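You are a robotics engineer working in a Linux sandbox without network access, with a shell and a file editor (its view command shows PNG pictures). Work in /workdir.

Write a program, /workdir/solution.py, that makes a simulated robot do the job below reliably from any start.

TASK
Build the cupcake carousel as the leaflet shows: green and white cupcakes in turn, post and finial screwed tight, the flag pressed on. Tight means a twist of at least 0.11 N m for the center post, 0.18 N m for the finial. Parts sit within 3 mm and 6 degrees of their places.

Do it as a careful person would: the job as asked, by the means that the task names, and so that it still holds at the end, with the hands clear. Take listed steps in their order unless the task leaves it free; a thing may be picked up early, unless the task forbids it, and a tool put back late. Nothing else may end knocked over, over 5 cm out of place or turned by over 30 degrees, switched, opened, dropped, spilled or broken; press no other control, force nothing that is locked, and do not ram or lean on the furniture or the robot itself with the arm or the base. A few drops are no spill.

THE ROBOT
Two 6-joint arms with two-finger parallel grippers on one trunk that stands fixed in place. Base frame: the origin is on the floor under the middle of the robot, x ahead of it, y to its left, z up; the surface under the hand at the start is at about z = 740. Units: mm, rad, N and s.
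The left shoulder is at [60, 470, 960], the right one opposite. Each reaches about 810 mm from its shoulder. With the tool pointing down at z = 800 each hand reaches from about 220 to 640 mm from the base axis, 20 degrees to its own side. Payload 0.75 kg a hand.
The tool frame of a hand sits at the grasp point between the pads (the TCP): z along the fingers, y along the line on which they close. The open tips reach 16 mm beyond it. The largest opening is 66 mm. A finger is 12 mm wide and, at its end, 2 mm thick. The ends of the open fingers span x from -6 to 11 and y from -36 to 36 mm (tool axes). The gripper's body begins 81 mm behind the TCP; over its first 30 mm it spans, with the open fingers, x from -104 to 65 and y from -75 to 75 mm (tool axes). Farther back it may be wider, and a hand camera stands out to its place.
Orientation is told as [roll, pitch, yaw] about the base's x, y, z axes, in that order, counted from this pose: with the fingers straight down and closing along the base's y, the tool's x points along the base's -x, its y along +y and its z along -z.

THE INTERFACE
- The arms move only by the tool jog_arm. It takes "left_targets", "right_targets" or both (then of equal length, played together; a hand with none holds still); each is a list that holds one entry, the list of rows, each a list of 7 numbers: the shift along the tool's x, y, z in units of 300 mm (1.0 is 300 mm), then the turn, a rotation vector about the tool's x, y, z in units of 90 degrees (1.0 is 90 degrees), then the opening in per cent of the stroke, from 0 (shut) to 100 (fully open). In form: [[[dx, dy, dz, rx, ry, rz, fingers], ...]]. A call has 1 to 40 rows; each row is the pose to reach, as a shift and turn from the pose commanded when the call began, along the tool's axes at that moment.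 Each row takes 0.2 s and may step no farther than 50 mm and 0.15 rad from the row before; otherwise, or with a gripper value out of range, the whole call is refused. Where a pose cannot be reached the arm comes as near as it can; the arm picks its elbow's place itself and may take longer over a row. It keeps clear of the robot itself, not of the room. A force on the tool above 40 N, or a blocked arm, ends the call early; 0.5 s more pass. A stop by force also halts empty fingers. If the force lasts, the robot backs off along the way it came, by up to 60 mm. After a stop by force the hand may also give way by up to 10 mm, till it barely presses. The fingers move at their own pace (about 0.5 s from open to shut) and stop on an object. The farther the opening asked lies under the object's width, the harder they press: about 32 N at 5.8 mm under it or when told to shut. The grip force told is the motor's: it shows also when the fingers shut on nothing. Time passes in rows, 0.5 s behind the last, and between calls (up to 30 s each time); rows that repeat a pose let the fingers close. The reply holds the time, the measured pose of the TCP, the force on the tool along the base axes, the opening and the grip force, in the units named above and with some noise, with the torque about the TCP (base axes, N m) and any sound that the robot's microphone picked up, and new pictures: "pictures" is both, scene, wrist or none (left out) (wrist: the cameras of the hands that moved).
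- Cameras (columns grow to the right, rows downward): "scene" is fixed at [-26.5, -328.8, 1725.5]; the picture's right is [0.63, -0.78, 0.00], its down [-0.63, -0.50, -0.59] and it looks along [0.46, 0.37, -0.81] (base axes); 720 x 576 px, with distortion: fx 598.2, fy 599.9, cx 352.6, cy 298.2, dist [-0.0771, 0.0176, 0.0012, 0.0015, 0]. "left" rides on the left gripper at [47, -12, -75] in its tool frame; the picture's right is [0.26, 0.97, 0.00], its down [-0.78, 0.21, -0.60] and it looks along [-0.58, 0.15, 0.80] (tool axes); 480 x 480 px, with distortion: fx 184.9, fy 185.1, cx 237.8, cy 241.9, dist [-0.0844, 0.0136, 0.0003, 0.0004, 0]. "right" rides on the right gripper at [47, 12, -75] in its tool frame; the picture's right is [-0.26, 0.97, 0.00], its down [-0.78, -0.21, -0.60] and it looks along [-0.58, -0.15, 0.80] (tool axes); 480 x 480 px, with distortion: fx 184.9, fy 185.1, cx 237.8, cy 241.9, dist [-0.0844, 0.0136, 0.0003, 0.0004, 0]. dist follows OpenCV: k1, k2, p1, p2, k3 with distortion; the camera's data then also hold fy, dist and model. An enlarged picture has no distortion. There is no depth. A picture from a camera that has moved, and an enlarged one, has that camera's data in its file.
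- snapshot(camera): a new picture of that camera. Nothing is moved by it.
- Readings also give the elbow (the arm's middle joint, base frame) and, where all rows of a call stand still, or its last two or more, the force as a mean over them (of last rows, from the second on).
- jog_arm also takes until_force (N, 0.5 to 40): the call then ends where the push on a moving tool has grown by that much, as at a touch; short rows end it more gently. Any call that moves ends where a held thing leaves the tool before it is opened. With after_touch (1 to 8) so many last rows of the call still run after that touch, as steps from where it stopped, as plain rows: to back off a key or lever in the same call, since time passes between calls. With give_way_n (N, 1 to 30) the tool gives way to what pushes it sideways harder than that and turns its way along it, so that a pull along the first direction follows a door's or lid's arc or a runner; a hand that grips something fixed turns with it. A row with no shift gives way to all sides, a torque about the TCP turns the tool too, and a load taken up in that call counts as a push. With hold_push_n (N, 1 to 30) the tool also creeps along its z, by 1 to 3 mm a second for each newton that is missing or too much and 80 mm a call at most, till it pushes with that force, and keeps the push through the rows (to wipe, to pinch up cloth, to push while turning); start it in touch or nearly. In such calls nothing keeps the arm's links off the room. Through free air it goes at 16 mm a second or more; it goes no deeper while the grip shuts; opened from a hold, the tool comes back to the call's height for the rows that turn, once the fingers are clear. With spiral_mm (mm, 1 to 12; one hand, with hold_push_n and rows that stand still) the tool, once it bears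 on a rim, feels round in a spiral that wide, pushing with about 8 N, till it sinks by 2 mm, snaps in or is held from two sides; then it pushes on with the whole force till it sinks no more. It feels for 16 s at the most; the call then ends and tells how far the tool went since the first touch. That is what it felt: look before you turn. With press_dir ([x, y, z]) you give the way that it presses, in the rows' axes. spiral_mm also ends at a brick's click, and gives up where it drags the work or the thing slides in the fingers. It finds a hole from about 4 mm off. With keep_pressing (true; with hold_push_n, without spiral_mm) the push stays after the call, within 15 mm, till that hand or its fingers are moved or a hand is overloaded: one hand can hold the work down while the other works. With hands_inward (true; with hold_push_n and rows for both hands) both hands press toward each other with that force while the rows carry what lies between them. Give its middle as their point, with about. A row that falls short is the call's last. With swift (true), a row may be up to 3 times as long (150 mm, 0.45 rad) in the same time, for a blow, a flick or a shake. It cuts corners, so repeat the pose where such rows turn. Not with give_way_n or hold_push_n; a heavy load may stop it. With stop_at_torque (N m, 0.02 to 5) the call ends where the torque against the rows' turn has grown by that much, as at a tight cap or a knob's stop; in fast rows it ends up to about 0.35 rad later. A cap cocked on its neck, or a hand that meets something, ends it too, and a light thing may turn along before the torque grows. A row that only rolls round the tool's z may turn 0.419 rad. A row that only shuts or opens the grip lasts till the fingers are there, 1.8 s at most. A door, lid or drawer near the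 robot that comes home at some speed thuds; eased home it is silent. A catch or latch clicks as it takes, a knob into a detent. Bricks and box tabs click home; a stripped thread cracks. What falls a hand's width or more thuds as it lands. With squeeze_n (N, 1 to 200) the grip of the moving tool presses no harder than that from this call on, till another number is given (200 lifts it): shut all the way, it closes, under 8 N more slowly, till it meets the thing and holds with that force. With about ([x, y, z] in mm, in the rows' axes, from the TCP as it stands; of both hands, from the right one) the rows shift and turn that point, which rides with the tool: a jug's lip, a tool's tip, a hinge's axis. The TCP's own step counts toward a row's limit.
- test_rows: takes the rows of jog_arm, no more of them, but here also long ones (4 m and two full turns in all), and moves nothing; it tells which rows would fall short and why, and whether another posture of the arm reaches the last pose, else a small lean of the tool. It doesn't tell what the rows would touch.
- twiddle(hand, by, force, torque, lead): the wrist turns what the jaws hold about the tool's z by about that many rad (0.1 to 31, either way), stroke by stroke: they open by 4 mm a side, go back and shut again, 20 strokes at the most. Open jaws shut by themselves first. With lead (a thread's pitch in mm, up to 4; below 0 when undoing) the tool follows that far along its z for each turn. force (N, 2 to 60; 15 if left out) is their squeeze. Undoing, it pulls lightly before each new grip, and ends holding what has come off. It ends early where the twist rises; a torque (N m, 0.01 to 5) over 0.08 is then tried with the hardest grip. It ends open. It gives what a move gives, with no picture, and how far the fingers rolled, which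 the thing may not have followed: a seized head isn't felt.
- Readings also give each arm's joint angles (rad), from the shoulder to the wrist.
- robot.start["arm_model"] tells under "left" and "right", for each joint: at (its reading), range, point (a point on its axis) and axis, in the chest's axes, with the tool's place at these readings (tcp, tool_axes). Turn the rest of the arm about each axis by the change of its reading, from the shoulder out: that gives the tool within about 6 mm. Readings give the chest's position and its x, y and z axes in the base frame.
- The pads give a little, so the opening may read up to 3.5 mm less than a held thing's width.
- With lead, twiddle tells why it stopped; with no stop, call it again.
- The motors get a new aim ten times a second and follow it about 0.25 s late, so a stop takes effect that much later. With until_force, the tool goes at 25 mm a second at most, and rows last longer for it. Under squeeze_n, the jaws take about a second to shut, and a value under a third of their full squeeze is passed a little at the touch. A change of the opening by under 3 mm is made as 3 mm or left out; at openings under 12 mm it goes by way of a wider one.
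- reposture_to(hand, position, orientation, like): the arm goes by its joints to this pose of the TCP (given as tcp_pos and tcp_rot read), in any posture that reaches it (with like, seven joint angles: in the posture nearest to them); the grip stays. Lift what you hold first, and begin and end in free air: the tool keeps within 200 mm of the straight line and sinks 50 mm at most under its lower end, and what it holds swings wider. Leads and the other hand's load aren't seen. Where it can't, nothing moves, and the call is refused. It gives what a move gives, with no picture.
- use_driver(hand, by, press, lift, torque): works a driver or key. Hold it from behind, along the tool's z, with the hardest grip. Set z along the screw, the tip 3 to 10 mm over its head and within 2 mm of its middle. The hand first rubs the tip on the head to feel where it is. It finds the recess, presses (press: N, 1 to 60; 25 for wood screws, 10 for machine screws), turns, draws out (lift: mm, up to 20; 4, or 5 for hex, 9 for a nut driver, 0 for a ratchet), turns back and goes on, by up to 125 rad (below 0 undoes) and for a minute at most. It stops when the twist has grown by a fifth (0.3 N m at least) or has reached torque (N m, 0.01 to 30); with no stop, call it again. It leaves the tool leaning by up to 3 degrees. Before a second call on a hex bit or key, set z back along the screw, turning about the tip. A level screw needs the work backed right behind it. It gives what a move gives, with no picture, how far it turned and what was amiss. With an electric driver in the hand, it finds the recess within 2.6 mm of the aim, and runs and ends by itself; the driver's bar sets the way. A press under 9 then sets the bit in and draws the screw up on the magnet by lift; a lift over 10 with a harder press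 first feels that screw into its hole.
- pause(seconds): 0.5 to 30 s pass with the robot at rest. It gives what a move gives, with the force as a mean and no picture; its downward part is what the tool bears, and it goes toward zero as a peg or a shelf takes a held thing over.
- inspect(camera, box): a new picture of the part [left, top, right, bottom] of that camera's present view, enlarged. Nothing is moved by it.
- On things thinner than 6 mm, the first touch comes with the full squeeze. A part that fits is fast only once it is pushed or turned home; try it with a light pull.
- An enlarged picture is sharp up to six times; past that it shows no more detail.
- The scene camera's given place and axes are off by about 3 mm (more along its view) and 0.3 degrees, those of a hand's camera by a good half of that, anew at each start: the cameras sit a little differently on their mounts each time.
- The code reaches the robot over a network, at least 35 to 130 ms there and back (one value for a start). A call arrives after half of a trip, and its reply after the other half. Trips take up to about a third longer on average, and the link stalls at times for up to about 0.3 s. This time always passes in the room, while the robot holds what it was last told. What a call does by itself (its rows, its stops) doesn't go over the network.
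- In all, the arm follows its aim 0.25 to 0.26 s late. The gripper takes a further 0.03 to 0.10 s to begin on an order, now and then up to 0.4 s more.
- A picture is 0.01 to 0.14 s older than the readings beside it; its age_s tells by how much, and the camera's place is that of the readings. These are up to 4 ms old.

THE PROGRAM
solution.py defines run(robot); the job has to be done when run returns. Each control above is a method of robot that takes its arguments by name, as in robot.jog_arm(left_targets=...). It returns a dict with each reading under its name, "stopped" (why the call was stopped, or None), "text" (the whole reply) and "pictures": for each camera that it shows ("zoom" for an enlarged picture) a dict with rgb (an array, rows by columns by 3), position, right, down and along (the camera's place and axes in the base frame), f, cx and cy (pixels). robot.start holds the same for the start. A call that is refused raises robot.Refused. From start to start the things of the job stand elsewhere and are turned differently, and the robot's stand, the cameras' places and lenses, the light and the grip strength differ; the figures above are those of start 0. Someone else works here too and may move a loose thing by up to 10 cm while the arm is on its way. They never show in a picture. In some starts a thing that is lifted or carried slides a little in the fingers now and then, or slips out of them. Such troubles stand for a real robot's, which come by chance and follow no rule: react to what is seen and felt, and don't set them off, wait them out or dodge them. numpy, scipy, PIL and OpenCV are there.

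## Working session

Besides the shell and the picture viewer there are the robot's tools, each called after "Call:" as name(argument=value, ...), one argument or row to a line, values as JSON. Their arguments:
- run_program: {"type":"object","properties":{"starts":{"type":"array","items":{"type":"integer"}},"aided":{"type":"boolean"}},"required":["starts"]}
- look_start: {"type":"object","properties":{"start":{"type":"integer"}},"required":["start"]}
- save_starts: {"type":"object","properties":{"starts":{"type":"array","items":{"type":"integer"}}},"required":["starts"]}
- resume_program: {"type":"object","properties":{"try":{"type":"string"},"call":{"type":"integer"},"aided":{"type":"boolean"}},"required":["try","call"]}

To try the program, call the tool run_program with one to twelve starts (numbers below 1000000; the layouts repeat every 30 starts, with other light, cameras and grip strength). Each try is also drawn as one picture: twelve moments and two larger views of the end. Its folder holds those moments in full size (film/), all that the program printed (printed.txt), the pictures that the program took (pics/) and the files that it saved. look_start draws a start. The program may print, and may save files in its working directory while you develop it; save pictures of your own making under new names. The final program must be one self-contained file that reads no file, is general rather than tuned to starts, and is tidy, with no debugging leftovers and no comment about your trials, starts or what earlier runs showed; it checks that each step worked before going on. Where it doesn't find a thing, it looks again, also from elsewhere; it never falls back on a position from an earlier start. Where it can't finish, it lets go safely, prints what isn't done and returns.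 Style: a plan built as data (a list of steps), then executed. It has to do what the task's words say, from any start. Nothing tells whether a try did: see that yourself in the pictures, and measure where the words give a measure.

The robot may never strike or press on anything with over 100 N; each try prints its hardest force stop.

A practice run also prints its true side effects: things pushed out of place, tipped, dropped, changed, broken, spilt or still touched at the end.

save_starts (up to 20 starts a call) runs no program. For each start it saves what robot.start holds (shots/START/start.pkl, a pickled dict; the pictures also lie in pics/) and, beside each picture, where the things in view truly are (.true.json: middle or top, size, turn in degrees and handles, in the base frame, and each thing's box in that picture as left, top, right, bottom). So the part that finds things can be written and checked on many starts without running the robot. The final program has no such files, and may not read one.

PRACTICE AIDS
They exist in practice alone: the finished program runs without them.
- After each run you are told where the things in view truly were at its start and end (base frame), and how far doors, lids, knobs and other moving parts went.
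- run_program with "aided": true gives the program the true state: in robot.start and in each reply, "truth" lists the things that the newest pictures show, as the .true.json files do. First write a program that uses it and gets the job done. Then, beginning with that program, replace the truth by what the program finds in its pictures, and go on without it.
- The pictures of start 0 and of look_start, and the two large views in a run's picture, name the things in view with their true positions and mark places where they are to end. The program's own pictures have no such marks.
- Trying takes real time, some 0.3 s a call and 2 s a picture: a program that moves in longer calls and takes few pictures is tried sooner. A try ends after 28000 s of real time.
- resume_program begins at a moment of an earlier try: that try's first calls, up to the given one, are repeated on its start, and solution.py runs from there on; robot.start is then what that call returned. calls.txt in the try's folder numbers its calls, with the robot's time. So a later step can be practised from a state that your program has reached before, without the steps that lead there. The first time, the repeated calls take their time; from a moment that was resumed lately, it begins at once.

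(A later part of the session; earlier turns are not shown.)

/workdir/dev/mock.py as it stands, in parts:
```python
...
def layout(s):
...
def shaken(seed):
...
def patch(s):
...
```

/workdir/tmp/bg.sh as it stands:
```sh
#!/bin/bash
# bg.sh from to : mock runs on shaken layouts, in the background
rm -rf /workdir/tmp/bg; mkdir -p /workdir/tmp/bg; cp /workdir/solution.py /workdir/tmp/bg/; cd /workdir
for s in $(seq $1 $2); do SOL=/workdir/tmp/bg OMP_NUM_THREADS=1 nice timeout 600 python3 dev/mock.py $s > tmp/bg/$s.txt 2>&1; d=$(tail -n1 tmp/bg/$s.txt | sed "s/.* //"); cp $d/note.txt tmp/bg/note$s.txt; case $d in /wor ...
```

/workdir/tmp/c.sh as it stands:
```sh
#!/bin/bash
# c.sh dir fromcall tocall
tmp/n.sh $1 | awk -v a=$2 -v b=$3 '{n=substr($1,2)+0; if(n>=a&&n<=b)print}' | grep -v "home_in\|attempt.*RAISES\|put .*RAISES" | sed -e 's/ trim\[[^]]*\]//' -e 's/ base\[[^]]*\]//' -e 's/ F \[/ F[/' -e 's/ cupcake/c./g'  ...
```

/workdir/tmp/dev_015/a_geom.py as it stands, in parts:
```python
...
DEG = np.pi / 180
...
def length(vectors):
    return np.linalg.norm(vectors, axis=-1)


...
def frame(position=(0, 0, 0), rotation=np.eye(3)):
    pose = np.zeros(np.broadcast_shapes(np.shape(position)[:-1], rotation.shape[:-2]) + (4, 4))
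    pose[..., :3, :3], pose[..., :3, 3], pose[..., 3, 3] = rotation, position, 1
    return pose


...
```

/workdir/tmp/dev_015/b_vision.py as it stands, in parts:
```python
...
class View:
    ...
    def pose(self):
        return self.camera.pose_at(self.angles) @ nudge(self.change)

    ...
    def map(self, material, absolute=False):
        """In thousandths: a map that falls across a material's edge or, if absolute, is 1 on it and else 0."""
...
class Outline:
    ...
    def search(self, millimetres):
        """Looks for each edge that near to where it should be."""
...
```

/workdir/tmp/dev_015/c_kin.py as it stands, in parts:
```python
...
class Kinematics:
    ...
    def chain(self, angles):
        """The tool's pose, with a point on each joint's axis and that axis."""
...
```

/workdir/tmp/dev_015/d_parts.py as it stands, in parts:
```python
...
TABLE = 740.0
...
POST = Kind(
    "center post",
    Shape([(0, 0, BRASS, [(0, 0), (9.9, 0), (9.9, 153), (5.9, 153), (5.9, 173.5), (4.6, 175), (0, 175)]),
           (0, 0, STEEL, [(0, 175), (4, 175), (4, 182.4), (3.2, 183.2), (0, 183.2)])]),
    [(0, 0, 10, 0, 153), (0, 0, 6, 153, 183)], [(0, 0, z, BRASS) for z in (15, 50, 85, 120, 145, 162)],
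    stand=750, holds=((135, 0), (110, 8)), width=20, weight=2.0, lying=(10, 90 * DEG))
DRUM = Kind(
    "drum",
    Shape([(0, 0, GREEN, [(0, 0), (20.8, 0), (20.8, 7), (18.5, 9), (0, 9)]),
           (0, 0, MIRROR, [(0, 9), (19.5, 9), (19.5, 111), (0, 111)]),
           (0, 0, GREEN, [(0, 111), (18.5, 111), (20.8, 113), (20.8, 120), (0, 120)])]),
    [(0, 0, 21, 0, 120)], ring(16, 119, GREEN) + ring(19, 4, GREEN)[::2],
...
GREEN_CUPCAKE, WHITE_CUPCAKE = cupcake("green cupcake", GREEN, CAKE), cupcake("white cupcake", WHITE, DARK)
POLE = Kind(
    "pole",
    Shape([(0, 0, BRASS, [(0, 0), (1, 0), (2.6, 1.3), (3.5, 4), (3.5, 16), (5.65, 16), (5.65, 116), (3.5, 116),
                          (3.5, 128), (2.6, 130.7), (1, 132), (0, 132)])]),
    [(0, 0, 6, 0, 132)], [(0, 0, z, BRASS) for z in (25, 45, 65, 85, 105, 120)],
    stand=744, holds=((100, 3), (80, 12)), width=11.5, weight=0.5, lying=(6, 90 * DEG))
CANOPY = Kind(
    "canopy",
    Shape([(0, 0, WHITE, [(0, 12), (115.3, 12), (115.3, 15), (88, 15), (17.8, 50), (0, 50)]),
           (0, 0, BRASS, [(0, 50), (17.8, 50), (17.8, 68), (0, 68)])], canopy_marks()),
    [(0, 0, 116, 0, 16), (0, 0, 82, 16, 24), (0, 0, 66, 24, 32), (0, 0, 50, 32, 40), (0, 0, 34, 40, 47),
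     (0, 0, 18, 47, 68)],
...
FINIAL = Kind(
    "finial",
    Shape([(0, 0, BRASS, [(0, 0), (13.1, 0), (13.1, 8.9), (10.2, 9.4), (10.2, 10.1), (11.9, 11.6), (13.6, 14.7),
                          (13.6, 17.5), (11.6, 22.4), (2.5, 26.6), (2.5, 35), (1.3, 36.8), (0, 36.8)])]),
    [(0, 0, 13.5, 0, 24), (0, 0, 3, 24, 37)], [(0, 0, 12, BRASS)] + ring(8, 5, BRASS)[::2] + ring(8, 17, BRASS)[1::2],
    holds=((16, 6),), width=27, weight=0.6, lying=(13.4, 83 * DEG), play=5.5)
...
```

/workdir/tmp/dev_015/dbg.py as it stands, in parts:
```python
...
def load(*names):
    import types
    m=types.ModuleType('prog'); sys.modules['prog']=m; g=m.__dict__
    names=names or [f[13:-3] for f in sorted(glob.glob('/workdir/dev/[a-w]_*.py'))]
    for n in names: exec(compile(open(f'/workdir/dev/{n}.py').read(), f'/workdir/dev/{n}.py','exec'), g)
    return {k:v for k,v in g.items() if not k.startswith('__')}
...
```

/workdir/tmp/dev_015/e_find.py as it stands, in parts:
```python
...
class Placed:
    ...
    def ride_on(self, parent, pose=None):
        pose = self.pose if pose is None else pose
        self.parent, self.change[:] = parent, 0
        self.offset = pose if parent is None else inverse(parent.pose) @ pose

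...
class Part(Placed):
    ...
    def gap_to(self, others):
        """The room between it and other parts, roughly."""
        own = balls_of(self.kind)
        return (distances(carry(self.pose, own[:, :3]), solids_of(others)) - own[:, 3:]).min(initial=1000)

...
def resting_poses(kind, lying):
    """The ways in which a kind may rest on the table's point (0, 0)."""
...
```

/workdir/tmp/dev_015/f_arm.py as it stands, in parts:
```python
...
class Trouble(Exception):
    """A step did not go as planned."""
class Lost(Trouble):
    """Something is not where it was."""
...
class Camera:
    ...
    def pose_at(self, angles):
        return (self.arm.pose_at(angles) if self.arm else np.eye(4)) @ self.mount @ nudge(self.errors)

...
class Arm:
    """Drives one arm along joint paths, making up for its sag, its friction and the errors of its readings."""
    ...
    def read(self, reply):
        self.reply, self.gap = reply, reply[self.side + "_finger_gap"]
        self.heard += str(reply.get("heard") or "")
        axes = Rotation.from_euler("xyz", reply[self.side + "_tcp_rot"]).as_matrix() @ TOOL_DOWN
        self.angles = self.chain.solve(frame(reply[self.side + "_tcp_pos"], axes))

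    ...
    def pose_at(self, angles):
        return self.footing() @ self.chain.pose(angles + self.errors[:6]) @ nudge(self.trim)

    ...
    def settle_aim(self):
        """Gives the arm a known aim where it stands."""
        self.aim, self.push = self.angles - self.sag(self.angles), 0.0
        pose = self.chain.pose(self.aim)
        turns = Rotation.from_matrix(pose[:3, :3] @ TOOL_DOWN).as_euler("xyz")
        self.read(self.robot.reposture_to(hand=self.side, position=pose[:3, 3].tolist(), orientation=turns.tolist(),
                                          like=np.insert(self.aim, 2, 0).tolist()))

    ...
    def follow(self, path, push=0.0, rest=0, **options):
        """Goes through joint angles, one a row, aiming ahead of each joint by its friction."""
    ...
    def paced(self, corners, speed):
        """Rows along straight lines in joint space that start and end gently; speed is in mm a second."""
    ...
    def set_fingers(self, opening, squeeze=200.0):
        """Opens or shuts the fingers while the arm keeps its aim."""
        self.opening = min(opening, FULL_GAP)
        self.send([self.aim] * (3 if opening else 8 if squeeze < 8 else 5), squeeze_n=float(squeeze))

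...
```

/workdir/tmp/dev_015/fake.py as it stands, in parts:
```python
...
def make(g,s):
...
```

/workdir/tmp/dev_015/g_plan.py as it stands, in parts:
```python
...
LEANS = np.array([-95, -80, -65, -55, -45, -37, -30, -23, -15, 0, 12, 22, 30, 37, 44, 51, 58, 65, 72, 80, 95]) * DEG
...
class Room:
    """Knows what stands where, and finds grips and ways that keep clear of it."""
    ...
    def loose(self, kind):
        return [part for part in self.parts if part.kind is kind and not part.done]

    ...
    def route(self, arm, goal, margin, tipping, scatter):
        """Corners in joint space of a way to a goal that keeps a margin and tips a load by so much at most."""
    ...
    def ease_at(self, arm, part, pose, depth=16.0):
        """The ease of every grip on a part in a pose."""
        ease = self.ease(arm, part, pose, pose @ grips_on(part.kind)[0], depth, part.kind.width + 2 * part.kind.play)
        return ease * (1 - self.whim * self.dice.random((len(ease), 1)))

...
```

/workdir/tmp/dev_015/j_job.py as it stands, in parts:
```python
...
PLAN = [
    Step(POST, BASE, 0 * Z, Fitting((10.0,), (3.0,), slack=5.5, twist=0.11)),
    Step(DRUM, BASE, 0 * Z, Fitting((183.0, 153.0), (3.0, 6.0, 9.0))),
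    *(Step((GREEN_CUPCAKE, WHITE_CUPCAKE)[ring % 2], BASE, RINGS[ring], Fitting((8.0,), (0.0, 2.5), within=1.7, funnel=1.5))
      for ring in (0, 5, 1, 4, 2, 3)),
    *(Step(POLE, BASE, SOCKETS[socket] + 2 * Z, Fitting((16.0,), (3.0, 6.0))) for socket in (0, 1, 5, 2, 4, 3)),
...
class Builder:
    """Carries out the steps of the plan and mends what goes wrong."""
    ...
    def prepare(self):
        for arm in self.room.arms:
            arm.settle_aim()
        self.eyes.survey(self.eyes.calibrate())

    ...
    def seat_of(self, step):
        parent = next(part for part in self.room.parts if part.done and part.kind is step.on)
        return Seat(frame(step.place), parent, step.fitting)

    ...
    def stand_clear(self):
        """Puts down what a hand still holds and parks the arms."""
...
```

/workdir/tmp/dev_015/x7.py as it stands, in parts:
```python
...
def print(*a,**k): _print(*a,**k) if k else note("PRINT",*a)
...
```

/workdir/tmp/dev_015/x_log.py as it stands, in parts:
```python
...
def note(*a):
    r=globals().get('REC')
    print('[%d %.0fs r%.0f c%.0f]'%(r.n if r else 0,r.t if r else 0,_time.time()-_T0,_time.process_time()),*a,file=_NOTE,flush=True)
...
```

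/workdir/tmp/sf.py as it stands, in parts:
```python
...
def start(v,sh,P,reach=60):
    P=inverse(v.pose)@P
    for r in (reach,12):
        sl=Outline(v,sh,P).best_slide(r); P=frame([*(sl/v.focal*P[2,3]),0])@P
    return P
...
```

View /workdir/runs/015_start67/film.png

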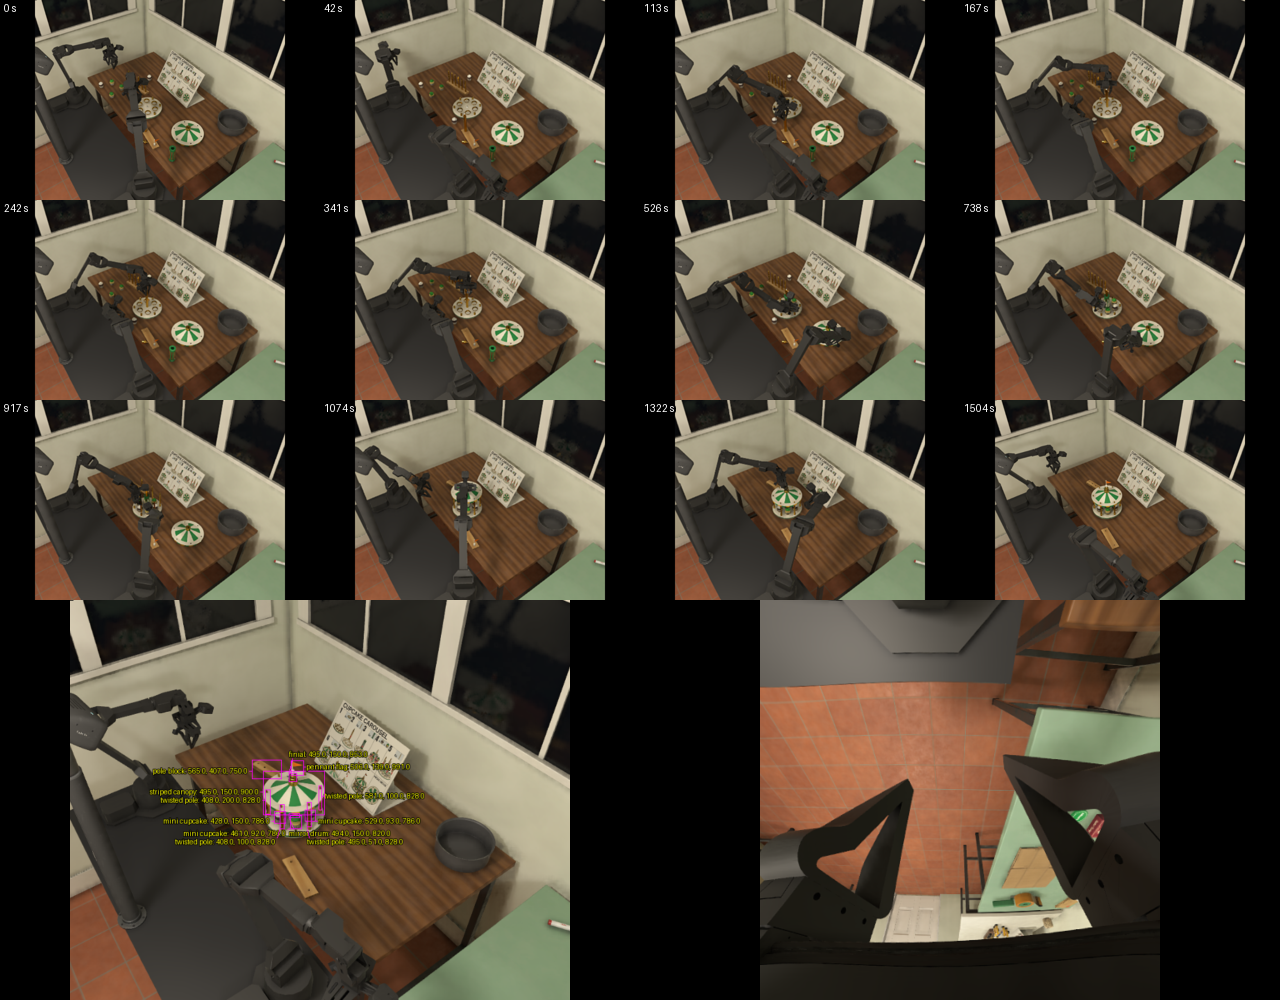

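```bash
cd /workdir; sed -n 277,298p runs/015_start67/note.txt | cut -c1-240; W=200 tmp/c.sh runs/015_start67 626 634; cat > tmp/sh.py <<'E'
import sys; A=sys.argv[1:]; sys.argv=sys.argv[:1]
exec(open('/workdir/dev/mock.py').read())
for s in map(int,A):
    d,P=shaken(s); print(s,'base',d[:2,3].round())
    for p in P:
        if p.kind.soft: print('  ',p.kind.name,p.pose[:2,3].round(),'gap to poles %.0f'%p.gap_to([q for q in P if q.kind is POLE]), 'reach %.0f'%length(p.pose[:2,3]-[60,470]))
    print('  poles',[p.pose[:2,3].round().tolist() for p in P if p.kind is POLE])
for s in range(20):
    d,P=layout(s); c=[p for p in P if p.kind.soft]; pl=[q for q in P if q.kind is POLE]
    print(s,'base',d[:2,3].round(),' '.join('(%d,%d g%d r%d)'%(*p.pose[:2,3],p.gap_to(pl),length(p.pose[:2,3]-[60,470])) for p in c if p.pose[0,3]>600))
E
timeout 200 python3 tmp/sh.py 102 114 121
```

```text
[620 969s r1188 c103] >> attempt canopy14
[620 969s r1189 c103] choose [1] seat[502. 149. 866.] [6] -> (right canopy T[-0.9  7.2 64.4] lean-65 seat[502. 149. 866.]) 
[622 976s r1194 c103] check_part right canopy -> 0.92 mid[ 593.2 -228.5  768.9] true canopy[-9.  2.  5.] slant0
[624 978s r1196 c104] check_part right canopy -> 0.91 mid[ 593.3 -228.6  768.8] true canopy[-9.  2.  5.] slant0
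[625 980s r1197 c104] home_in T[ 586.3 -226.   804.5] lean-65 -> 1.19 
[626 982s r1199 c104] shut_on right canopy -> None gap 33.6 force 32.9
[628 984s r1202 c104] check_grip right -> 0.78 grip[-0.5 -1.1 -0.2][ 0.4  0.2 -0.5] gap33.3
[628 984s r1202 c104] placing right seat[502. 149. 866.] -> (0.17 T[500.4 143.4 931.9] lean-65) 
[632 1003s r1231 c110] TEXT stopped in row 8 (right hand): the held thing left the tool; the commanded pose is now the measured one ['stopped in row 8 (right hand): the held thing left the tool; the commanded pose is now the measured one']
[633 1004s r1232 c110] send [84] RAISES the right arm was stopped: stopped in row 8 (right hand): the held thing left the tool; the commanded pose is now the measured one
[633 1004s r1232 c110] go right [0.91 0.94 0.74 0.41 0.4  2.72] 120 RAISES the right arm was stopped: stopped in row 8 (right hand): the held thing left the tool; the commanded pose is now the measured one
[633 1004s r1232 c110] put right seat[502. 149. 866.] RAISES the right arm was stopped: stopped in row 8 (right hand): the held thing left the tool; the commanded pose is now the measured one
[633 1004s r1232 c110] attempt canopy14 RAISES the right arm was stopped: stopped in row 8 (right hand): the held thing left the tool; the commanded pose is now the measured one
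[633 1004s r1232 c110] PRINT Trying again: the right arm was stopped: stopped in row 8 (right hand): the held thing left the tool; the commanded pose is now the measured one.
[633 1004s r1232 c110] >> mend canopy14 [1]
[633 1004s r1232 c110] mend canopy14 [1] RAISES the canopy slipped out of the fingers
[633 1004s r1232 c110] PRINT Trying again: the canopy slipped out of the fingers.
[633 1004s r1232 c110] >> mend canopy14 [2]
[633 1004s r1232 c110] >> survey
[655 1043s r1272 c117] take_stock [11] -> True [('bas', 502, 148), ('dru', 502, 149), ('cen', 502, 148), ('gre', 467, 89), ('gre', 570, 147), ('whi', 536, 206), ('whi', 536, 90), ('pol', 416, 98), ('pol', 502, 49), ('pol', 416, 199), ('pol'
[655 1043s r1272 c117] survey -> None 
[655 1043s r1272 c117] >> attempt canopy14
[626] shut_on right canopy -> None gap 33.6 force 32.9
[628] check_grip right -> 0.78 grip[-0.5 -1.1 -0.2][ 0.4 0.2 -0.5] gap33.3
[628] placing right -> (0.17 T[500.4 143.4 931.9] lean-65) 
[632] TEXT stopped in row 8 (right hand): the held thing left the tool; the commanded pose is now the measured one ['stopped in row 8 (right hand): the held thing left the tool; the commanded po
[633] send [84] RAISES the right arm was stopped: stopped in row 8 (right hand): the held thing left the tool; the commanded pose is now the measured one
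[633] go right [0.91 0.94 0.74 0.41 0.4 2.72] 120 RAISES the right arm was stopped: stopped in row 8 (right hand): the held thing left the tool; the commanded pose is now the measured one
[633] PRINT Trying again: the right arm was stopped: stopped in row 8 (right hand): the held thing left the tool; the commanded pose is now the measured one.
[633] >> mend canopy14 [1]
[633] mend canopy14 [1] RAISES the canopy slipped out of the fingers
[633] PRINT Trying again: the canopy slipped out of the fingers.
[633] >> mend canopy14 [2]
[633] >> survey
```

```bash
cd /workdir; sed -i 's/ print(/ _print(/' tmp/sh.py; timeout 200 python3 tmp/sh.py 102 114 121; sed -n 626,636p runs/015_start67/calls.txt | cut -c1-220; cat tmp/lg.py | head -30
```

```text
102 base [442.  63.]
   white cupcake [437. 504.] gap to poles 101 reach 379
   green cupcake [645.  17.] gap to poles 190 reach 740
   white cupcake [447. 337.] gap to poles 65 reach 409
   green cupcake [309. 316.] gap to poles 204 reach 293
   white cupcake [590. 534.] gap to poles 108 reach 534
   green cupcake [651. 327.] gap to poles 84 reach 608
  poles [[528.0, 413.0], [534.0, 374.0], [539.0, 334.0], [545.0, 294.0], [550.0, 255.0], [556.0, 215.0]]
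114 base [497.  62.]
   white cupcake [353. 188.] gap to poles 233 reach 407
   green cupcake [659.  31.] gap to poles 146 reach 743
   white cupcake [484. 453.] gap to poles 80 reach 424
   green cupcake [375. 284.] gap to poles 191 reach 366
   white cupcake [732. 296.] gap to poles 107 reach 694
   green cupcake [450. 347.] gap to poles 105 reach 409
  poles [[573.0, 395.0], [582.0, 355.0], [591.0, 316.0], [600.0, 277.0], [608.0, 238.0], [618.0, 199.0]]
121 base [490.   3.]
   white cupcake [741. 197.] gap to poles 97 reach 734
   green cupcake [488. 374.] gap to poles 74 reach 438
   white cupcake [347. 315.] gap to poles 218 reach 326
   green cupcake [388. 190.] gap to poles 199 reach 431
   white cupcake [284. 422.] gap to poles 283 reach 229
   green cupcake [535. 208.] gap to poles 53 reach 542
  poles [[588.0, 359.0], [594.0, 319.0], [602.0, 280.0], [608.0, 240.0], [616.0, 202.0], [623.0, 162.0]]
0 base [450. 153.] (640,635 g113 r603)
1 base [490.   3.] (688,207 g57 r680)
2 base [442.  63.] (611,12 g176 r716) (646,270 g59 r619)
3 base [447.  86.] (636,263 g110 r612) (632,374 g83 r580)
4 base [491.  54.] (743,456 g185 r683)
5 base [491. 105.] (626,554 g53 r572) (689,292 g53 r653)
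6 base [500.  50.] 
7 base [494. 154.] (718,446 g128 r658)
8 base [492.  50.] 
9 base [492. 103.] 
10 base [495. 160.] (714,347 g84 r665) (735,426 g100 r676)
11 base [444. 100.] (620,73 g183 r686) (662,410 g63 r604)
12 base [494.  62.] (700,334 g118 r654)
13 base [452.  49.] (623,198 g58 r625) (637,348 g74 r589)
14 base [497.  62.] (652,71 g125 r713) (691,304 g75 r652)
15 base [448.   4.] (634,-79 g237 r794) (707,282 g112 r673) (670,427 g87 r611)
16 base [447. 100.] (647,445 g121 r587) (657,526 g136 r599)
17 base [454.  94.] (610,185 g52 r619) (689,370 g86 r636)
18 base [550. -52.] 
19 base [495.   0.] (764,354 g132 r713) (688,189 g53 r688)
626 981.8 s jog_arm
627 983.6 s jog_arm
628 983.7 s inspect
629 989.5 s jog_arm
630 991.2 s jog_arm
631 997.3 s jog_arm
632 1002.7 s jog_arm
633 1003.5 s reposture_to
634 1007.0 s jog_arm
635 1007.1 s snapshot
636 1009.8 s jog_arm
import pickle,sys,numpy as np
def load(d):
    f=open(d+'/log.pkl','rb'); L=[]
    while True:
        try: L.append(pickle.load(f))
        except Exception: return L
if __name__=='__main__':
    L=load(sys.argv[1]); side=sys.argv[4]
    for e in L[int(sys.argv[2]):int(sys.argv[3])+1]:
        r=e['rep']
        if e['name']=='jog_arm': print(e['n'],len(e['kw'].get(side+'_targets',[[]])[0]),r[side+'_tcp_pos'],'F',r[side+'_wrist_force'],'gap',r[side+'_finger_gap'],[k for k in r if 'heard' in k or 'sound' in k],r['stopped'])
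```

```bash
cd /workdir; cat > tmp/sh2.py <<'E'
import sys; A=sys.argv[1:]; sys.argv=sys.argv[:1]
exec(open('/workdir/dev/mock.py').read())
pr=_print
def tab(room,p):
    out=[]
    for a in room.arms:
        e=room.ease_at(a,p,p.pose); i=np.unravel_index(e.argmax(),e.shape)
        out.append('%s %.2f hold%d lean%.0f'%(a.side,e.max(),i[0]//len(LEANS),LEANS[i[0]%len(LEANS)]/DEG))
    return ' | '.join(out)
for s in map(int,A):
    patch(s); R=fake.make(g,s%20); b=S.Builder(R); b.prepare(); room=b.room
    def show(tag):
        pr(tag)
        for p in room.parts:
            if p.kind.soft and not p.done and p.pose[0,3]>600: pr('   ',p.kind.name,p.pose[:2,3].round(),tab(room,p))
    show('start')
    for st in PLAN[:8]:
        seat=b.seat_of(st); L=room.loose(st.kind); p=min(L,key=lambda p:p.pose[0,3]); 
        if st.kind.soft and p.pose[0,3]>600: break
        p.ride_on(seat.parent,seat.pose); p.done=True; show(st.kind.name+str(seat.pose[:2,3].round()))
E
timeout 300 python3 tmp/sh2.py 102 114 121
```

```text
start
    green cupcake [645.  17.] left 0.01 hold1 lean51 | right -0.42 hold1 lean-55
    green cupcake [651. 327.] left 0.88 hold1 lean-23 | right -0.71 hold0 lean-80
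center post[442.  63.]
    green cupcake [645.  17.] left 0.01 hold1 lean51 | right -0.42 hold1 lean-55
    green cupcake [651. 327.] left 0.88 hold1 lean-23 | right -0.71 hold0 lean-80
drum[442.  63.]
    green cupcake [645.  17.] left 0.01 hold1 lean51 | right -0.42 hold1 lean-55
    green cupcake [651. 327.] left 0.88 hold1 lean-23 | right -0.71 hold0 lean-80
green cupcake[509.  63.]
    green cupcake [645.  17.] left -0.02 hold1 lean-55 | right -0.42 hold1 lean-55
    green cupcake [651. 327.] left 0.88 hold1 lean-23 | right -0.71 hold0 lean-80
white cupcake[476.   5.]
    green cupcake [645.  17.] left -0.02 hold1 lean-55 | right -0.42 hold1 lean-55
    green cupcake [651. 327.] left 0.88 hold1 lean-23 | right -0.71 hold0 lean-80
white cupcake[475. 121.]
    green cupcake [645.  17.] left -0.02 hold1 lean-55 | right -0.42 hold1 lean-55
    green cupcake [651. 327.] left 0.88 hold1 lean-23 | right -0.71 hold0 lean-80
start
    green cupcake [659.  31.] left -0.03 hold1 lean-55 | right -0.62 hold0 lean-95
    white cupcake [732. 296.] left 0.58 hold1 lean44 | right -0.70 hold0 lean-80
center post[497.  62.]
    green cupcake [659.  31.] left -0.03 hold1 lean-55 | right -0.62 hold0 lean-95
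    white cupcake [732. 296.] left 0.58 hold1 lean44 | right -0.70 hold0 lean-80
drum[497.  62.]
    green cupcake [659.  31.] left -0.03 hold1 lean-55 | right -0.62 hold0 lean-95
    white cupcake [732. 296.] left 0.58 hold1 lean44 | right -0.70 hold0 lean-80
green cupcake[564.  62.]
    green cupcake [659.  31.] left -0.03 hold1 lean-55 | right -0.62 hold0 lean-95
    white cupcake [732. 296.] left 0.58 hold1 lean44 | right -0.70 hold0 lean-80
white cupcake[531.   4.]
    green cupcake [659.  31.] left -0.03 hold1 lean-55 | right -0.62 hold0 lean-95
    white cupcake [732. 296.] left 0.58 hold1 lean44 | right -0.70 hold0 lean-80
white cupcake[530. 120.]
    green cupcake [659.  31.] left -0.03 hold1 lean-55 | right -0.62 hold0 lean-95
    white cupcake [732. 296.] left 0.58 hold1 lean44 | right -0.70 hold0 lean-80
green cupcake[464.   4.]
    green cupcake [659.  31.] left -0.03 hold1 lean-55 | right -0.62 hold0 lean-95
    white cupcake [732. 296.] left 0.58 hold1 lean44 | right -0.70 hold0 lean-80
start
    white cupcake [741. 197.] left -0.03 hold0 lean51 | right -0.94 hold1 lean-45
center post[490.   3.]
    white cupcake [741. 197.] left -0.03 hold0 lean51 | right -0.94 hold1 lean-45
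drum[490.   3.]
    white cupcake [741. 197.] left -0.03 hold0 lean51 | right -0.94 hold1 lean-45
green cupcake[557.   3.]
    white cupcake [741. 197.] left -0.03 hold0 lean51 | right -0.94 hold1 lean-45
white cupcake[524. -55.]
    white cupcake [741. 197.] left -0.03 hold0 lean51 | right -0.94 hold1 lean-45
white cupcake[524.  61.]
    white cupcake [741. 197.] left -0.03 hold0 lean51 | right -0.94 hold1 lean-45
green cupcake[457. -55.]
    white cupcake [741. 197.] left -0.03 hold0 lean51 | right -0.94 hold1 lean-45
green cupcake[457.  61.]
    white cupcake [741. 197.] left -0.03 hold0 lean51 | right -0.94 hold1 lean-45
```

```bash
cd /workdir; cat > tmp/sh3.py <<'E'
import sys; A=sys.argv[1:]; sys.argv=sys.argv[:1]
exec(open('/workdir/dev/mock.py').read())
pr=_print
s=114; patch(s); R=fake.make(g,s%20); b=S.Builder(R); b.prepare(); room=b.room; a=room.arms[0]
pr(a.chain.low.round(2),a.chain.high.round(2))
room.parts=[]; room.fixtures=room.fixtures[:0]
for kind,rest in ((GREEN_CUPCAKE,frame(Z*TABLE)),(FINIAL,resting_poses(FINIAL,True)[0]),(FINIAL,resting_poses(FINIAL,True)[3]),(POLE,frame(Z*744)),(DRUM,frame(Z*740)),(CANOPY,frame(Z*740))):
  for daring in (0,6):
    room.daring=daring; row=[]
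    for r in range(680,800,10):
        p=Part(kind,frame([60+r*np.cos(-.5),470+r*np.sin(-.5),0])@rest)
        e=room.ease_at(a,p,p.pose); i=np.unravel_index(e.argmax(),e.shape)
        row.append('%d:%.2f/%d/%.0f'%(r,e.max(),i[0]//len(LEANS),LEANS[i[0]%len(LEANS)]/DEG))
    pr(kind.name,daring,' '.join(row))
E
timeout 300 python3 tmp/sh3.py
```

```text
[-3.05 -1.82  0.03 -3.05 -1.83 -3.05] [3.05 1.22 3.11 3.05 2.2  3.05]
green cupcake 0 680:0.82/1/37 690:0.72/1/44 700:0.58/1/51 710:0.47/1/44 720:0.33/1/-55 730:0.19/1/51 740:0.05/1/-55 750:-0.15/1/-55 760:-0.39/1/-55 770:-0.61/0/-95 780:-0.61/0/-95 790:-0.61/1/-95
green cupcake 6 680:0.82/1/37 690:0.72/1/44 700:0.58/1/51 710:0.47/1/44 720:0.33/1/-55 730:0.19/1/51 740:0.05/1/-55 750:-0.15/1/-55 760:-0.39/1/-55 770:-0.61/0/-95 780:-0.61/0/-95 790:-0.61/1/-95
finial 0 680:-0.47/0/-95 690:-0.60/0/-95 700:-0.60/0/-95 710:-0.60/0/-95 720:-0.60/0/-95 730:-0.60/0/-95 740:-0.60/0/-95 750:-0.60/0/-95 760:-0.60/0/-95 770:-0.60/0/-95 780:-0.60/0/-95 790:-0.97/0/-80
finial 6 680:-0.47/0/-95 690:-0.60/0/-95 700:-0.60/0/-95 710:-0.60/0/-95 720:-0.60/0/-95 730:-0.60/0/-95 740:-0.60/0/-95 750:-0.60/0/-95 760:-0.60/0/-95 770:-0.60/0/-95 780:-0.60/0/-95 790:-0.97/0/-80
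finial 0 680:0.06/0/44 690:-0.01/0/-55 700:-0.02/0/-45 710:-0.03/0/44 720:-0.03/0/58 730:-0.00/0/51 740:-0.19/0/51 750:-0.36/0/65 760:-0.59/0/-65 770:-0.59/0/-65 780:-0.61/0/-65 790:-0.64/0/-65
finial 6 680:0.54/0/58 690:0.37/0/58 700:0.32/0/58 710:0.20/0/58 720:0.15/0/58 730:0.01/0/72 740:-0.19/0/51 750:-0.36/0/65 760:-0.59/0/-65 770:-0.59/0/-65 780:-0.61/0/-65 790:-0.64/0/-65
pole 0 680:0.86/1/30 690:0.85/0/37 700:0.85/0/37 710:0.84/1/44 720:0.82/0/51 730:0.68/0/51 740:0.52/0/58 750:0.36/0/65 760:0.19/1/65 770:-0.02/1/58 780:-0.35/1/72 790:-0.61/0/-95
pole 6 680:0.93/1/30 690:0.91/0/37 700:0.91/1/37 710:0.90/1/44 720:0.82/0/51 730:0.68/0/51 740:0.52/0/58 750:0.36/0/65 760:0.19/1/65 770:-0.02/1/58 780:-0.35/1/72 790:-0.61/0/-95
drum 0 680:0.83/2/30 690:0.82/0/37 700:0.82/2/37 710:0.80/2/-45 720:0.81/2/-45 730:0.77/2/-55 740:0.63/2/51 750:0.48/2/-55 760:0.31/2/-65 770:0.09/2/58 780:-0.23/2/72 790:-0.48/2/65
drum 6 680:0.92/2/30 690:0.91/0/37 700:0.91/2/37 710:0.89/2/44 720:0.86/2/51 730:0.77/2/-55 740:0.63/2/51 750:0.48/2/-55 760:0.31/2/-65 770:0.09/2/58 780:-0.23/2/72 790:-0.48/2/65
canopy 0 680:0.74/0/-37 690:0.74/0/-37 700:0.72/0/-45 710:0.64/0/-45 720:0.51/0/51 730:0.38/0/-55 740:0.24/0/58 750:0.09/0/-55 760:-0.07/0/58 770:-0.27/0/58 780:-0.49/0/-95 790:-0.45/0/-95
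canopy 6 680:0.84/0/-37 690:0.82/0/37 700:0.75/0/44 710:0.66/0/44 720:0.51/0/51 730:0.38/0/-55 740:0.24/0/58 750:0.09/0/-55 760:-0.07/0/58 770:-0.27/0/58 780:-0.49/0/-95 790:-0.45/0/-95
```

```bash
cd /workdir; cat > tmp/moved.py <<'E'
import sys,glob,re,numpy as np
sys.path.insert(0,'tmp'); from lg import load
for d in sorted(glob.glob('runs/01[1-5]_*')):
    try: t=open(d+'/note.txt').read()
    except Exception: continue
    for m in re.finditer(r'\[(\d+) \d+s[^\]]*\] PRINT Trying again: the (.*?) is not where it was',t):
        pre=t[:m.start()].splitlines(); old=[l for l in pre if 'check_part' in l][-1]
        post=[l for l in t[m.end():].splitlines() if 'check_part' in l and m.group(2) in l][:4]
        f=lambda l: np.array(re.search(r'mid\[(.*?)\]',l).group(1).split(),float)
        o=f(old); 
        ns=[f(l) for l in post]; 
        if not ns: continue
        n=min(ns,key=lambda n:np.linalg.norm(n-o))
        r=lambda p:min(np.hypot(p[0]-60,p[1]-470),np.hypot(p[0]-60,p[1]+470))
        print(d[5:],m.group(2),o[:2].round(),'r%.0f'%r(o),'->',n[:2].round(),'r%.0f'%r(n),'by %.0f'%np.linalg.norm(n-o))
E
timeout 100 python3 tmp/moved.py
```

```text
011_start0 finial [334.  14.] r532 -> [330.  21.] r524 by 15
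011_start0 finial [328.  20.] r524 -> [327.  20.] r524 by 2
011_start16 green cupcake [433. 581.] r389 -> [393. 511.] r335 by 81
011_start19 white cupcake [ 789. -120.] r809 -> [762. 356.] r711 by 477
011_start3 finial [ 275. -246.] r310 -> [ 276. -279.] r288 by 32
011_start7 green cupcake [342. 436.] r284 -> [369. 348.] r332 by 93
012_start14 canopy [ 602. -256.] r583 -> [ 581. -194.] r590 by 66
012_start3 finial [ 283. -251.] r313 -> [ 279. -290.] r283 by 39
012_start9 flag [644. 150.] r665 -> [642. 160.] r659 by 30
012_start9 flag [642. 160.] r659 -> [353.  15.] r541 by 323
013_start31 white cupcake [484. 230.] r488 -> [429. 182.] r468 by 73
013_start33 finial [ 281. -250.] r312 -> [ 282. -280.] r293 by 30
013_start39 pole [676. 348.] r628 -> [677. 431.] r618 by 99
013_start39 pole [652. 288.] r619 -> [660. 352.] r612 by 64
013_start4 white cupcake [691. 132.] r716 -> [599. 240.] r586 by 142
013_start44 green cupcake [423. 416.] r367 -> [492. 410.] r436 by 69
013_start44 flag [ 480. -140.] r534 -> [ 516. -168.] r547 by 46
014_start33 finial [ 282. -251.] r312 -> [ 281. -290.] r285 by 39
014_start34 white cupcake [598. 243.] r584 -> [595. 310.] r558 by 67
014_start37 green cupcake [460. 472.] r400 -> [452. 396.] r398 by 76
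014_start42 canopy [ 614. -287.] r583 -> [ 563. -228.] r558 by 77
014_start43 green cupcake [399. 490.] r340 -> [477. 533.] r422 by 89
015_start47 white cupcake [694. 371.] r642 -> [755. 418.] r697 by 77
015_start60 white cupcake [322. 330.] r297 -> [384. 344.] r348 by 64
015_start61 pole [662. 629.] r622 -> [581. 372.] r530 by 275
015_start63 finial [ 285. -250.] r315 -> [ 283. -280.] r294 by 29
015_start67 green cupcake [343. 436.] r285 -> [368. 380.] r320 by 61
015_start69 canopy [ 612. -231.] r602 -> [ 672. -245.] r652 by 62
```

```bash
cd /workdir; cat dev/x8.py | head -60; grep -l "left the tool\|slipped out" runs/0{09,10,11,12,13,14,15}_*/note.txt | while read f; do echo $f; grep -E "PRINT" $f | cut -c1-130 | head -8; done
```

```text
PLAN[:]=[s for s in PLAN if s.kind in (POST,CANOPY,FINIAL,FLAG)]
WATCH=2000
runs/011_start0/note.txt
[377 595s r742 c29] PRINT Trying again: the white cupcake does not sit right.
[626 868s r1162 c50] PRINT Trying again: the left arm was stopped: stopped in row 5 (left hand): the held thing left the tool; the
[626 868s r1162 c50] PRINT Trying again: the finial slipped out of the fingers.
[737 1004s r1395 c59] PRINT Trying again: the finial does not go into its place.
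[811 1092s r1591 c65] PRINT Trying again: the finial does not go into its place.
[831 1130s r1641 c67] PRINT Trying again: the finial needs another grip.
[836 1141s r1655 c70] PRINT Trying again: the finial is not where it was.
[865 1201s r1720 c76] PRINT Trying again: the finial needs another grip.
runs/011_start13/note.txt
[644 1025s r1303 c84] PRINT Trying again: the canopy does not go into its place.
[682 1068s r1368 c86] PRINT Trying again: the right arm was stopped: stopped in row 7 (right hand): the held thing left the tool; 
[682 1068s r1368 c86] PRINT Trying again: the finial slipped out of the fingers.
[795 1213s r1579 c95] PRINT Trying again: the finial does not go into its place.
[854 1259s r1673 c97] PRINT Trying again: the finial does not go into its place.
[936 1354s r1831 c101] PRINT Trying again: the finial does not go into its place.
[1001 1405s r1959 c103] PRINT Trying again: the finial does not go into its place.
[1005 1412s r1979 c103] PRINT Trying again: the left arm was stopped: stopped in row 9 (left hand): the arm was blocked; the comma
runs/011_start16/note.txt
[310 536s r683 c31] PRINT Trying again: the green cupcake is not where it was.
[438 742s r940 c48] PRINT Trying again: the pole does not go into its place.
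[634 960s r1294 c66] PRINT Trying again: no hand can bring a finial to its place.
[673 1034s r1380 c75] PRINT Trying again: the finial can't be put there as it is held.
[699 1085s r1438 c76] PRINT Trying again: the left arm was stopped: stopped in row 7 (left hand): the held thing left the tool; th
[699 1085s r1438 c76] PRINT Trying again: the finial slipped out of the fingers.
[799 1206s r1642 c86] PRINT Trying again: the finial does not go into its place.
[863 1253s r1745 c88] PRINT Trying again: the finial does not go into its place.
runs/011_start7/note.txt
[261 446s r557 c24] PRINT Trying again: the green cupcake does not sit right.
[364 587s r733 c35] PRINT Trying again: the green cupcake is not where it was.
[412 674s r834 c42] PRINT Trying again: the green cupcake does not sit right.
[476 781s r980 c49] PRINT Trying again: the white cupcake does not sit right.
[702 1038s r1383 c71] PRINT Trying again: the canopy can't be put there as it is held.
[703 1038s r1385 c71] PRINT Trying again: the canopy can't be put there as it is held.
[819 1165s r1602 c76] PRINT Trying again: the finial does not go into its place.
[820 1165s r1603 c76] PRINT Trying again: the finial can't be put there as it is held.
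runs/014_start30/note.txt
[222 345s r356 c27] PRINT Trying again: the right arm was stopped: stopped in row 6 (right hand): the held thing left the tool; th
[222 345s r356 c27] PRINT Trying again: the drum slipped out of the fingers.
[334 547s r579 c55] PRINT Trying again: the white cupcake does not go into its place.
[357 574s r623 c62] PRINT Trying again: the white cupcake does not go into its place.
[394 635s r690 c69] PRINT Trying again: the white cupcake does not go into its place.
[1007 1530s r1800 c139] PRINT The carousel is built.
runs/015_start67/note.txt
[367 608s r715 c58] PRINT Trying again: the green cupcake is not where it was.
[633 1004s r1232 c110] PRINT Trying again: the right arm was stopped: stopped in row 8 (right hand): the held thing left the tool;
[633 1004s r1232 c110] PRINT Trying again: the canopy slipped out of the fingers.
[945 1504s r1860 c132] PRINT The carousel is built.
```

```bash
cd /workdir; python3 tmp/lg.py runs/015_start67 625 633 right | cut -c1-200; python3 tmp/lg.py runs/014_start30 218 222 right | cut -c1-200; grep -n "drum" runs/014_start30/note.txt | cut -c1-200 | head -20; cat dev/x_log.py; sed -n 60,120p dev/x_hook.py
```

```text
625 7 [584.7, -232.8, 807.4] F [-3.9, -2.8, 1.8] gap 49.6 [] None
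626 5 [586.0, -233.3, 807.7] F [-3.6, -2.4, 2.0] gap 33.6 [] None
627 6 [586.1, -233.9, 838.4] F [3.8, 3.6, -4.1] gap 33.3 [] None
629 0 [585.7, -234.0, 839.3] F [2.0, 0.8, -3.5] gap 33.3 [] None
630 0 [585.8, -234.0, 839.6] F [1.8, 1.3, -4.7] gap 33.3 [] None
631 0 [586.1, -233.9, 840.3] F [0.5, 2.1, -4.0] gap 33.3 [] None
632 40 [554.9, -167.6, 888.4] F [1.3, 0.9, -3.8] gap 0.0 [] stopped in row 8 (right hand): the held thing left the tool; the commanded pose is now the measured one
219 7 [394.7, -385.9, 828.1] F [5.5, -0.7, -3.0] gap 54.1 [] None
220 5 [394.7, -385.0, 828.6] F [5.4, -0.4, 0.1] gap 38.1 [] None
221 6 [395.6, -384.1, 863.7] F [2.1, 0.0, 4.0] gap 10.5 [] stopped in row 6 (right hand): the held thing left the tool; the commanded pose is now the measured one
61:[214 327s r342 c25] >> attempt drum1
62:[214 327s r343 c27] choose [1] seat[446. 152. 760.] [6] -> (right drum T[ 0.  0. 95.] lean-65 seat[446. 152. 760.]) 
63:[216 335s r348 c27] check_part right drum -> 0.75 mid[ 403.1 -383.6  798.7] true r drum[-1. -1.  1.] slant0
64:[218 336s r349 c27] check_part right drum -> 0.76 mid[ 403.  -383.3  798.3] true r drum[-1. -2.  2.] slant0
66:[220 341s r353 c27] shut_on right drum -> None gap 38.1 force 18.8
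70:[222 345s r356 c27] attempt drum1 RAISES the right arm was stopped: stopped in row 6 (right hand): the held thing left the tool; the commanded pose is now the measured one
72:[222 345s r356 c27] >> mend drum1 [1]
73:[222 345s r356 c27] mend drum1 [1] RAISES the drum slipped out of the fingers
74:[222 345s r356 c27] PRINT Trying again: the drum slipped out of the fingers.
75:[222 345s r356 c27] >> mend drum1 [2]
79:[245 388s r408 c37] >> attempt drum1
80:[245 388s r414 c41] choose [1] seat[446. 152. 760.] [6] -> (right drum T[ 0.  0. 95.] lean-65 seat[446. 152. 760.]) 
81:[247 406s r423 c42] check_part right drum -> 0.76 mid[ 411.  -379.2  798.5] true r drum[-1. -1.  1.] slant0
82:[249 407s r425 c42] check_part right drum -> 0.76 mid[ 411.1 -379.2  798.3] true r drum[-1. -1.  2.] slant0
84:[251 412s r429 c42] shut_on right drum -> None gap 38.2 force 19.0
87:[258 426s r446 c43] check_seat right drum seat[446. 151. 760.] -> (0.77 0.82) off[  1.6   0.2 200.4] tilt[0.5 0.5] grip[ 3.1 -1.2  1.5][-0.2 -0.8 -0.5] gap38.2 trim[-0.2  1.5 -0.1  0.1  0.2  0.1] b
96:[270 445s r466 c44] check_seat right drum seat[446. 151. 760.] -> (0.67 0.90) off[ 0.4 -0.   2.7] tilt[-0.2 -0.2] grip[ 0.2 -0.5  1.2][-0.3 -0.8 -0.8] gap38.2 trim[ 1.1  0.9  0.1  0.  -0.  -0.1] ba
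97:[275 451s r473 c44] check_seat right drum seat[446. 151. 760.] -> (0.68 0.90) off[ 0.3 -0.2 -0.3] tilt[-0.6  0.3] grip[ 0.2 -0.   1.2][-0.  -0.8 -0. ] gap50.3 trim[ 1.3  0.9 -0.6  0.1 -0.1 -0.2] ba

# ---- dev only: logging
import pickle as _pickle, time as _time, traceback as _tb, json as _json, glob as _glob
np.set_printoptions(precision=2, suppress=True, linewidth=220)
_T0=_time.time(); _NOTE=open('note.txt','a') if __name__!='prog' else None
class Rec:
    def __init__(s, robot, log=True):
        s.robot=robot; s.start=robot.start; s.Refused=robot.Refused; s.n=0; s.t=0; s.f=open('log.pkl','wb'); s.truth=None; s.shots=None
        s.put('start',{},robot.start); globals()['REC']=s
    def put(s,name,kw,rep):
        r=dict(rep)
        if r.get('pictures'): r['pictures']={c:{k:v for k,v in p.items() if k!='rgb'} for c,p in r['pictures'].items()}
        if r.get('truth'): s.truth=r['truth']
        s.t=r.get('time_s',s.t)
        _pickle.dump(dict(n=s.n,name=name,kw=kw,rep=r,aims=[(a.aim,a.push) for a in globals().get('ARMS',[])]),s.f); s.f.flush()
    def __getattr__(s,name):
        def call(**kw):
            s.n+=1
            try: rep=getattr(s.robot,name)(**kw)
            except s.Refused as e:
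                note('REFUSED',name,e); s.put(name,kw,dict(refused=str(e))); raise
            s.put(name,kw,rep)
            if s.shots is not None: s.shots+=list((rep.get('pictures') or {}).items())
            odd=[l for l in rep.get('text','').split('\n') if any(w in l.lower() for w in('sound','hear','click','thud','crack','slid','stopp'))]
            if odd or rep.get('stopped'): note('TEXT',rep.get('stopped'),[l[:200] for l in odd])
            return rep
        return call
def note(*a):
    r=globals().get('REC')
    print('[%d %.0fs r%.0f c%.0f]'%(r.n if r else 0,r.t if r else 0,_time.time()-_T0,_time.process_time()),*a,file=_NOTE,flush=True)
def which_start(robot):
    for s in range(30):
        try: j=_json.load(open(f'/workdir/shots/{s}/pics/000_scene.json'))
        except Exception: continue
        if np.allclose(j['position'],robot.start['pictures']['scene']['position'],atol=.2): return s
    if self.load and SEAT[0] and length(self.load.pose[:2,3]-SEAT[0].pose[:2,3])<15:
        note('  line err',(self.pose[:3,3]-poses[-1][:3,3]).round(1),_rel(SEAT[0],self.load),'F',self.reply[self.side+'_wrist_force'],)
    return r
Arm.line_to=line_to
_hover=Hands.hover
def hover(self,arm,seat): SEAT[0]=seat; return _hover(self,arm,seat)
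Hands.hover=hover
_stroke=Hands.stroke
def stroke(self,arm,part,seat,grips,readings):
    n=len(readings)
    try: r=_stroke(self,arm,part,seat,grips,readings); return r
    finally: note('stroke',(np.array(readings[n:])*100).round().astype(int).tolist())
Hands.stroke=stroke
def _state():
    P=B.room.parts; ref=lambda q: None if q is None else P.index(q) if q in P else 'left' if q is ARMS[0].grip else 'right'
    return dict(arms=[dict(angles=a.angles,errors=a.errors.copy(),trim=a.trim.copy(),gap=a.gap,grip=(a.grip.offset,a.grip.change.copy()),load=ref(a.load)) for a in ARMS],
        cams=[(c.errors.copy(),c.tint) for c in (ARMS[0].camera,ARMS[1].camera,B.eyes.scene)],
        parts=[(p.kind.name,p.offset,p.change.copy(),ref(p.parent),p.done) for p in P],squash=[p.squash for p in P])
def dumper(name):
    f=getattr(Eyes,name)
    def g(self,arm,*a):
        part=a[0] if a else arm.load
        if part.kind not in (FLAG,GREEN_CUPCAKE,WHITE_CUPCAKE) or part.kind.soft and name=='check_part' or part not in B.room.parts: return f(self,arm,*a)
        d=dict(name=name,arm=arm.side,part=B.room.parts.index(part),before=_state(),args=[(x.offset,B.room.parts.index(x.parent),x.fitting.lips) if isinstance(x,Seat) else x for x in a[1:]]); REC.shots=[]
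        r=f(self,arm,*a); d.update(after=_state(),result=r,shots=[(k,{**p,'rgb':cv2.imencode('.png',np.uint8(p['rgb']))[1]}) for k,p in REC.shots]); REC.shots=None
        _pickle.dump(d,open('s%04d.pkl'%REC.n,'wb')); return r
    setattr(Eyes,name,g)
for _n in ('check_part','check_grip','check_seat'): dumper(_n)
```

```bash
cd /workdir; pkill -f bg.sh; pkill -f mock.py; cat > dev/x9.py <<'E'

# ---- dev only: own fault injection, to practise the recovery from drops
DROPS={}; CUR=[None]
_follow=Arm.follow; _go=Room.go
def go(self,arm,goal,speed=160.0,alone=False):
    i=CUR[0]
    if arm.load and i in DROPS:
        high=DROPS.pop(i); z0=B.hands.origin.pose[2,3]; corners=None
        for m,t,sc in ((16,0.55,[0.15]),(16,1.0,[0.15,0.3]),(9,2.5,[0.07,0.15,0.3,0.5])):
            corners=self.route(arm,goal,m,t,sc) if corners is None else corners
        if corners is not None:
            path=arm.paced(corners,speed); up=arm.pose_at(path)[:,2,3]-arm.pose[2,3]+30
            k=min(int(np.argmax(np.r_[up,999]>high)),8,len(path))
            if k: arm.follow(path[:k])
        note('DROP',arm.load.kind.name,'from',arm.load.pose[:3,3].round(),'height %.0f'%(arm.load.pose[2,3]-z0))
        arm.set_fingers(arm.gap+8); arm.set_fingers(0,arm.load.kind.squeeze); arm.settle_aim()
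        raise Lost('dropped on purpose')
    return _go(self,arm,goal,speed,alone)
Room.go=go
_carry=Builder.carry_out
def carry_out(self,step):
    CUR[0]=PLAN.index(step)
    try: _carry(self,step)
    except (Trouble,StopIteration) as e:
        note('PRINT FAILED STEP',step.kind.name,e); CUR[0]=None; self.stand_clear(); self.stale=True
        if step.kind in (POST,CANOPY,FINIAL): raise Trouble('dev')
Builder.carry_out=carry_out
_run9=run
def run(robot):
    r=np.random.default_rng(int(abs(robot.start['pictures']['scene']['position'][0])*100))
    for i in [r.choice([0,1]),*r.choice(range(2,8),2,False),*r.choice(range(8,14),1,False),r.choice([15,16])]: DROPS[int(i)]=r.uniform(25,85)
    _run9(robot)
WATCH=4800
E
./build.sh x_watch x_log x_hook x7 x9; timeout 250 python3 dev/mock.py 4 | tail -3; d=$(ls -dt tmp/w[0-9]* | head -1); grep -E "DROP|PRINT|Error|Trace" $d/note.txt | cut -c1-150 | head -12
```

```text
2174 solution.py
steps done 17 t 1197.0000000000027
4 cpu 45 sim 1197 calls 630 /workdir/tmp/w12364
[12 29s r2 c2] DROP center post from [ 382. -144.  810.] height 60
[15 31s r2 c2] PRINT Trying again: dropped on purpose.
[281 505s r15 c16] DROP white cupcake from [382. 275. 770.] height 30
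[284 509s r15 c16] PRINT Trying again: dropped on purpose.
[297 535s r17 c18] DROP green cupcake from [458.  -4. 780.] height 40
[300 539s r17 c18] PRINT Trying again: dropped on purpose.
[414 774s r37 c37] DROP pole from [531. 414. 774.] height 30
[417 777s r37 c37] PRINT Trying again: dropped on purpose.
[604 1143s r45 c45] DROP flag from [ 430. -215.  813.] height 63
[607 1146s r45 c45] PRINT Trying again: dropped on purpose.
[630 1197s r45 c46] PRINT The carousel is built.
```

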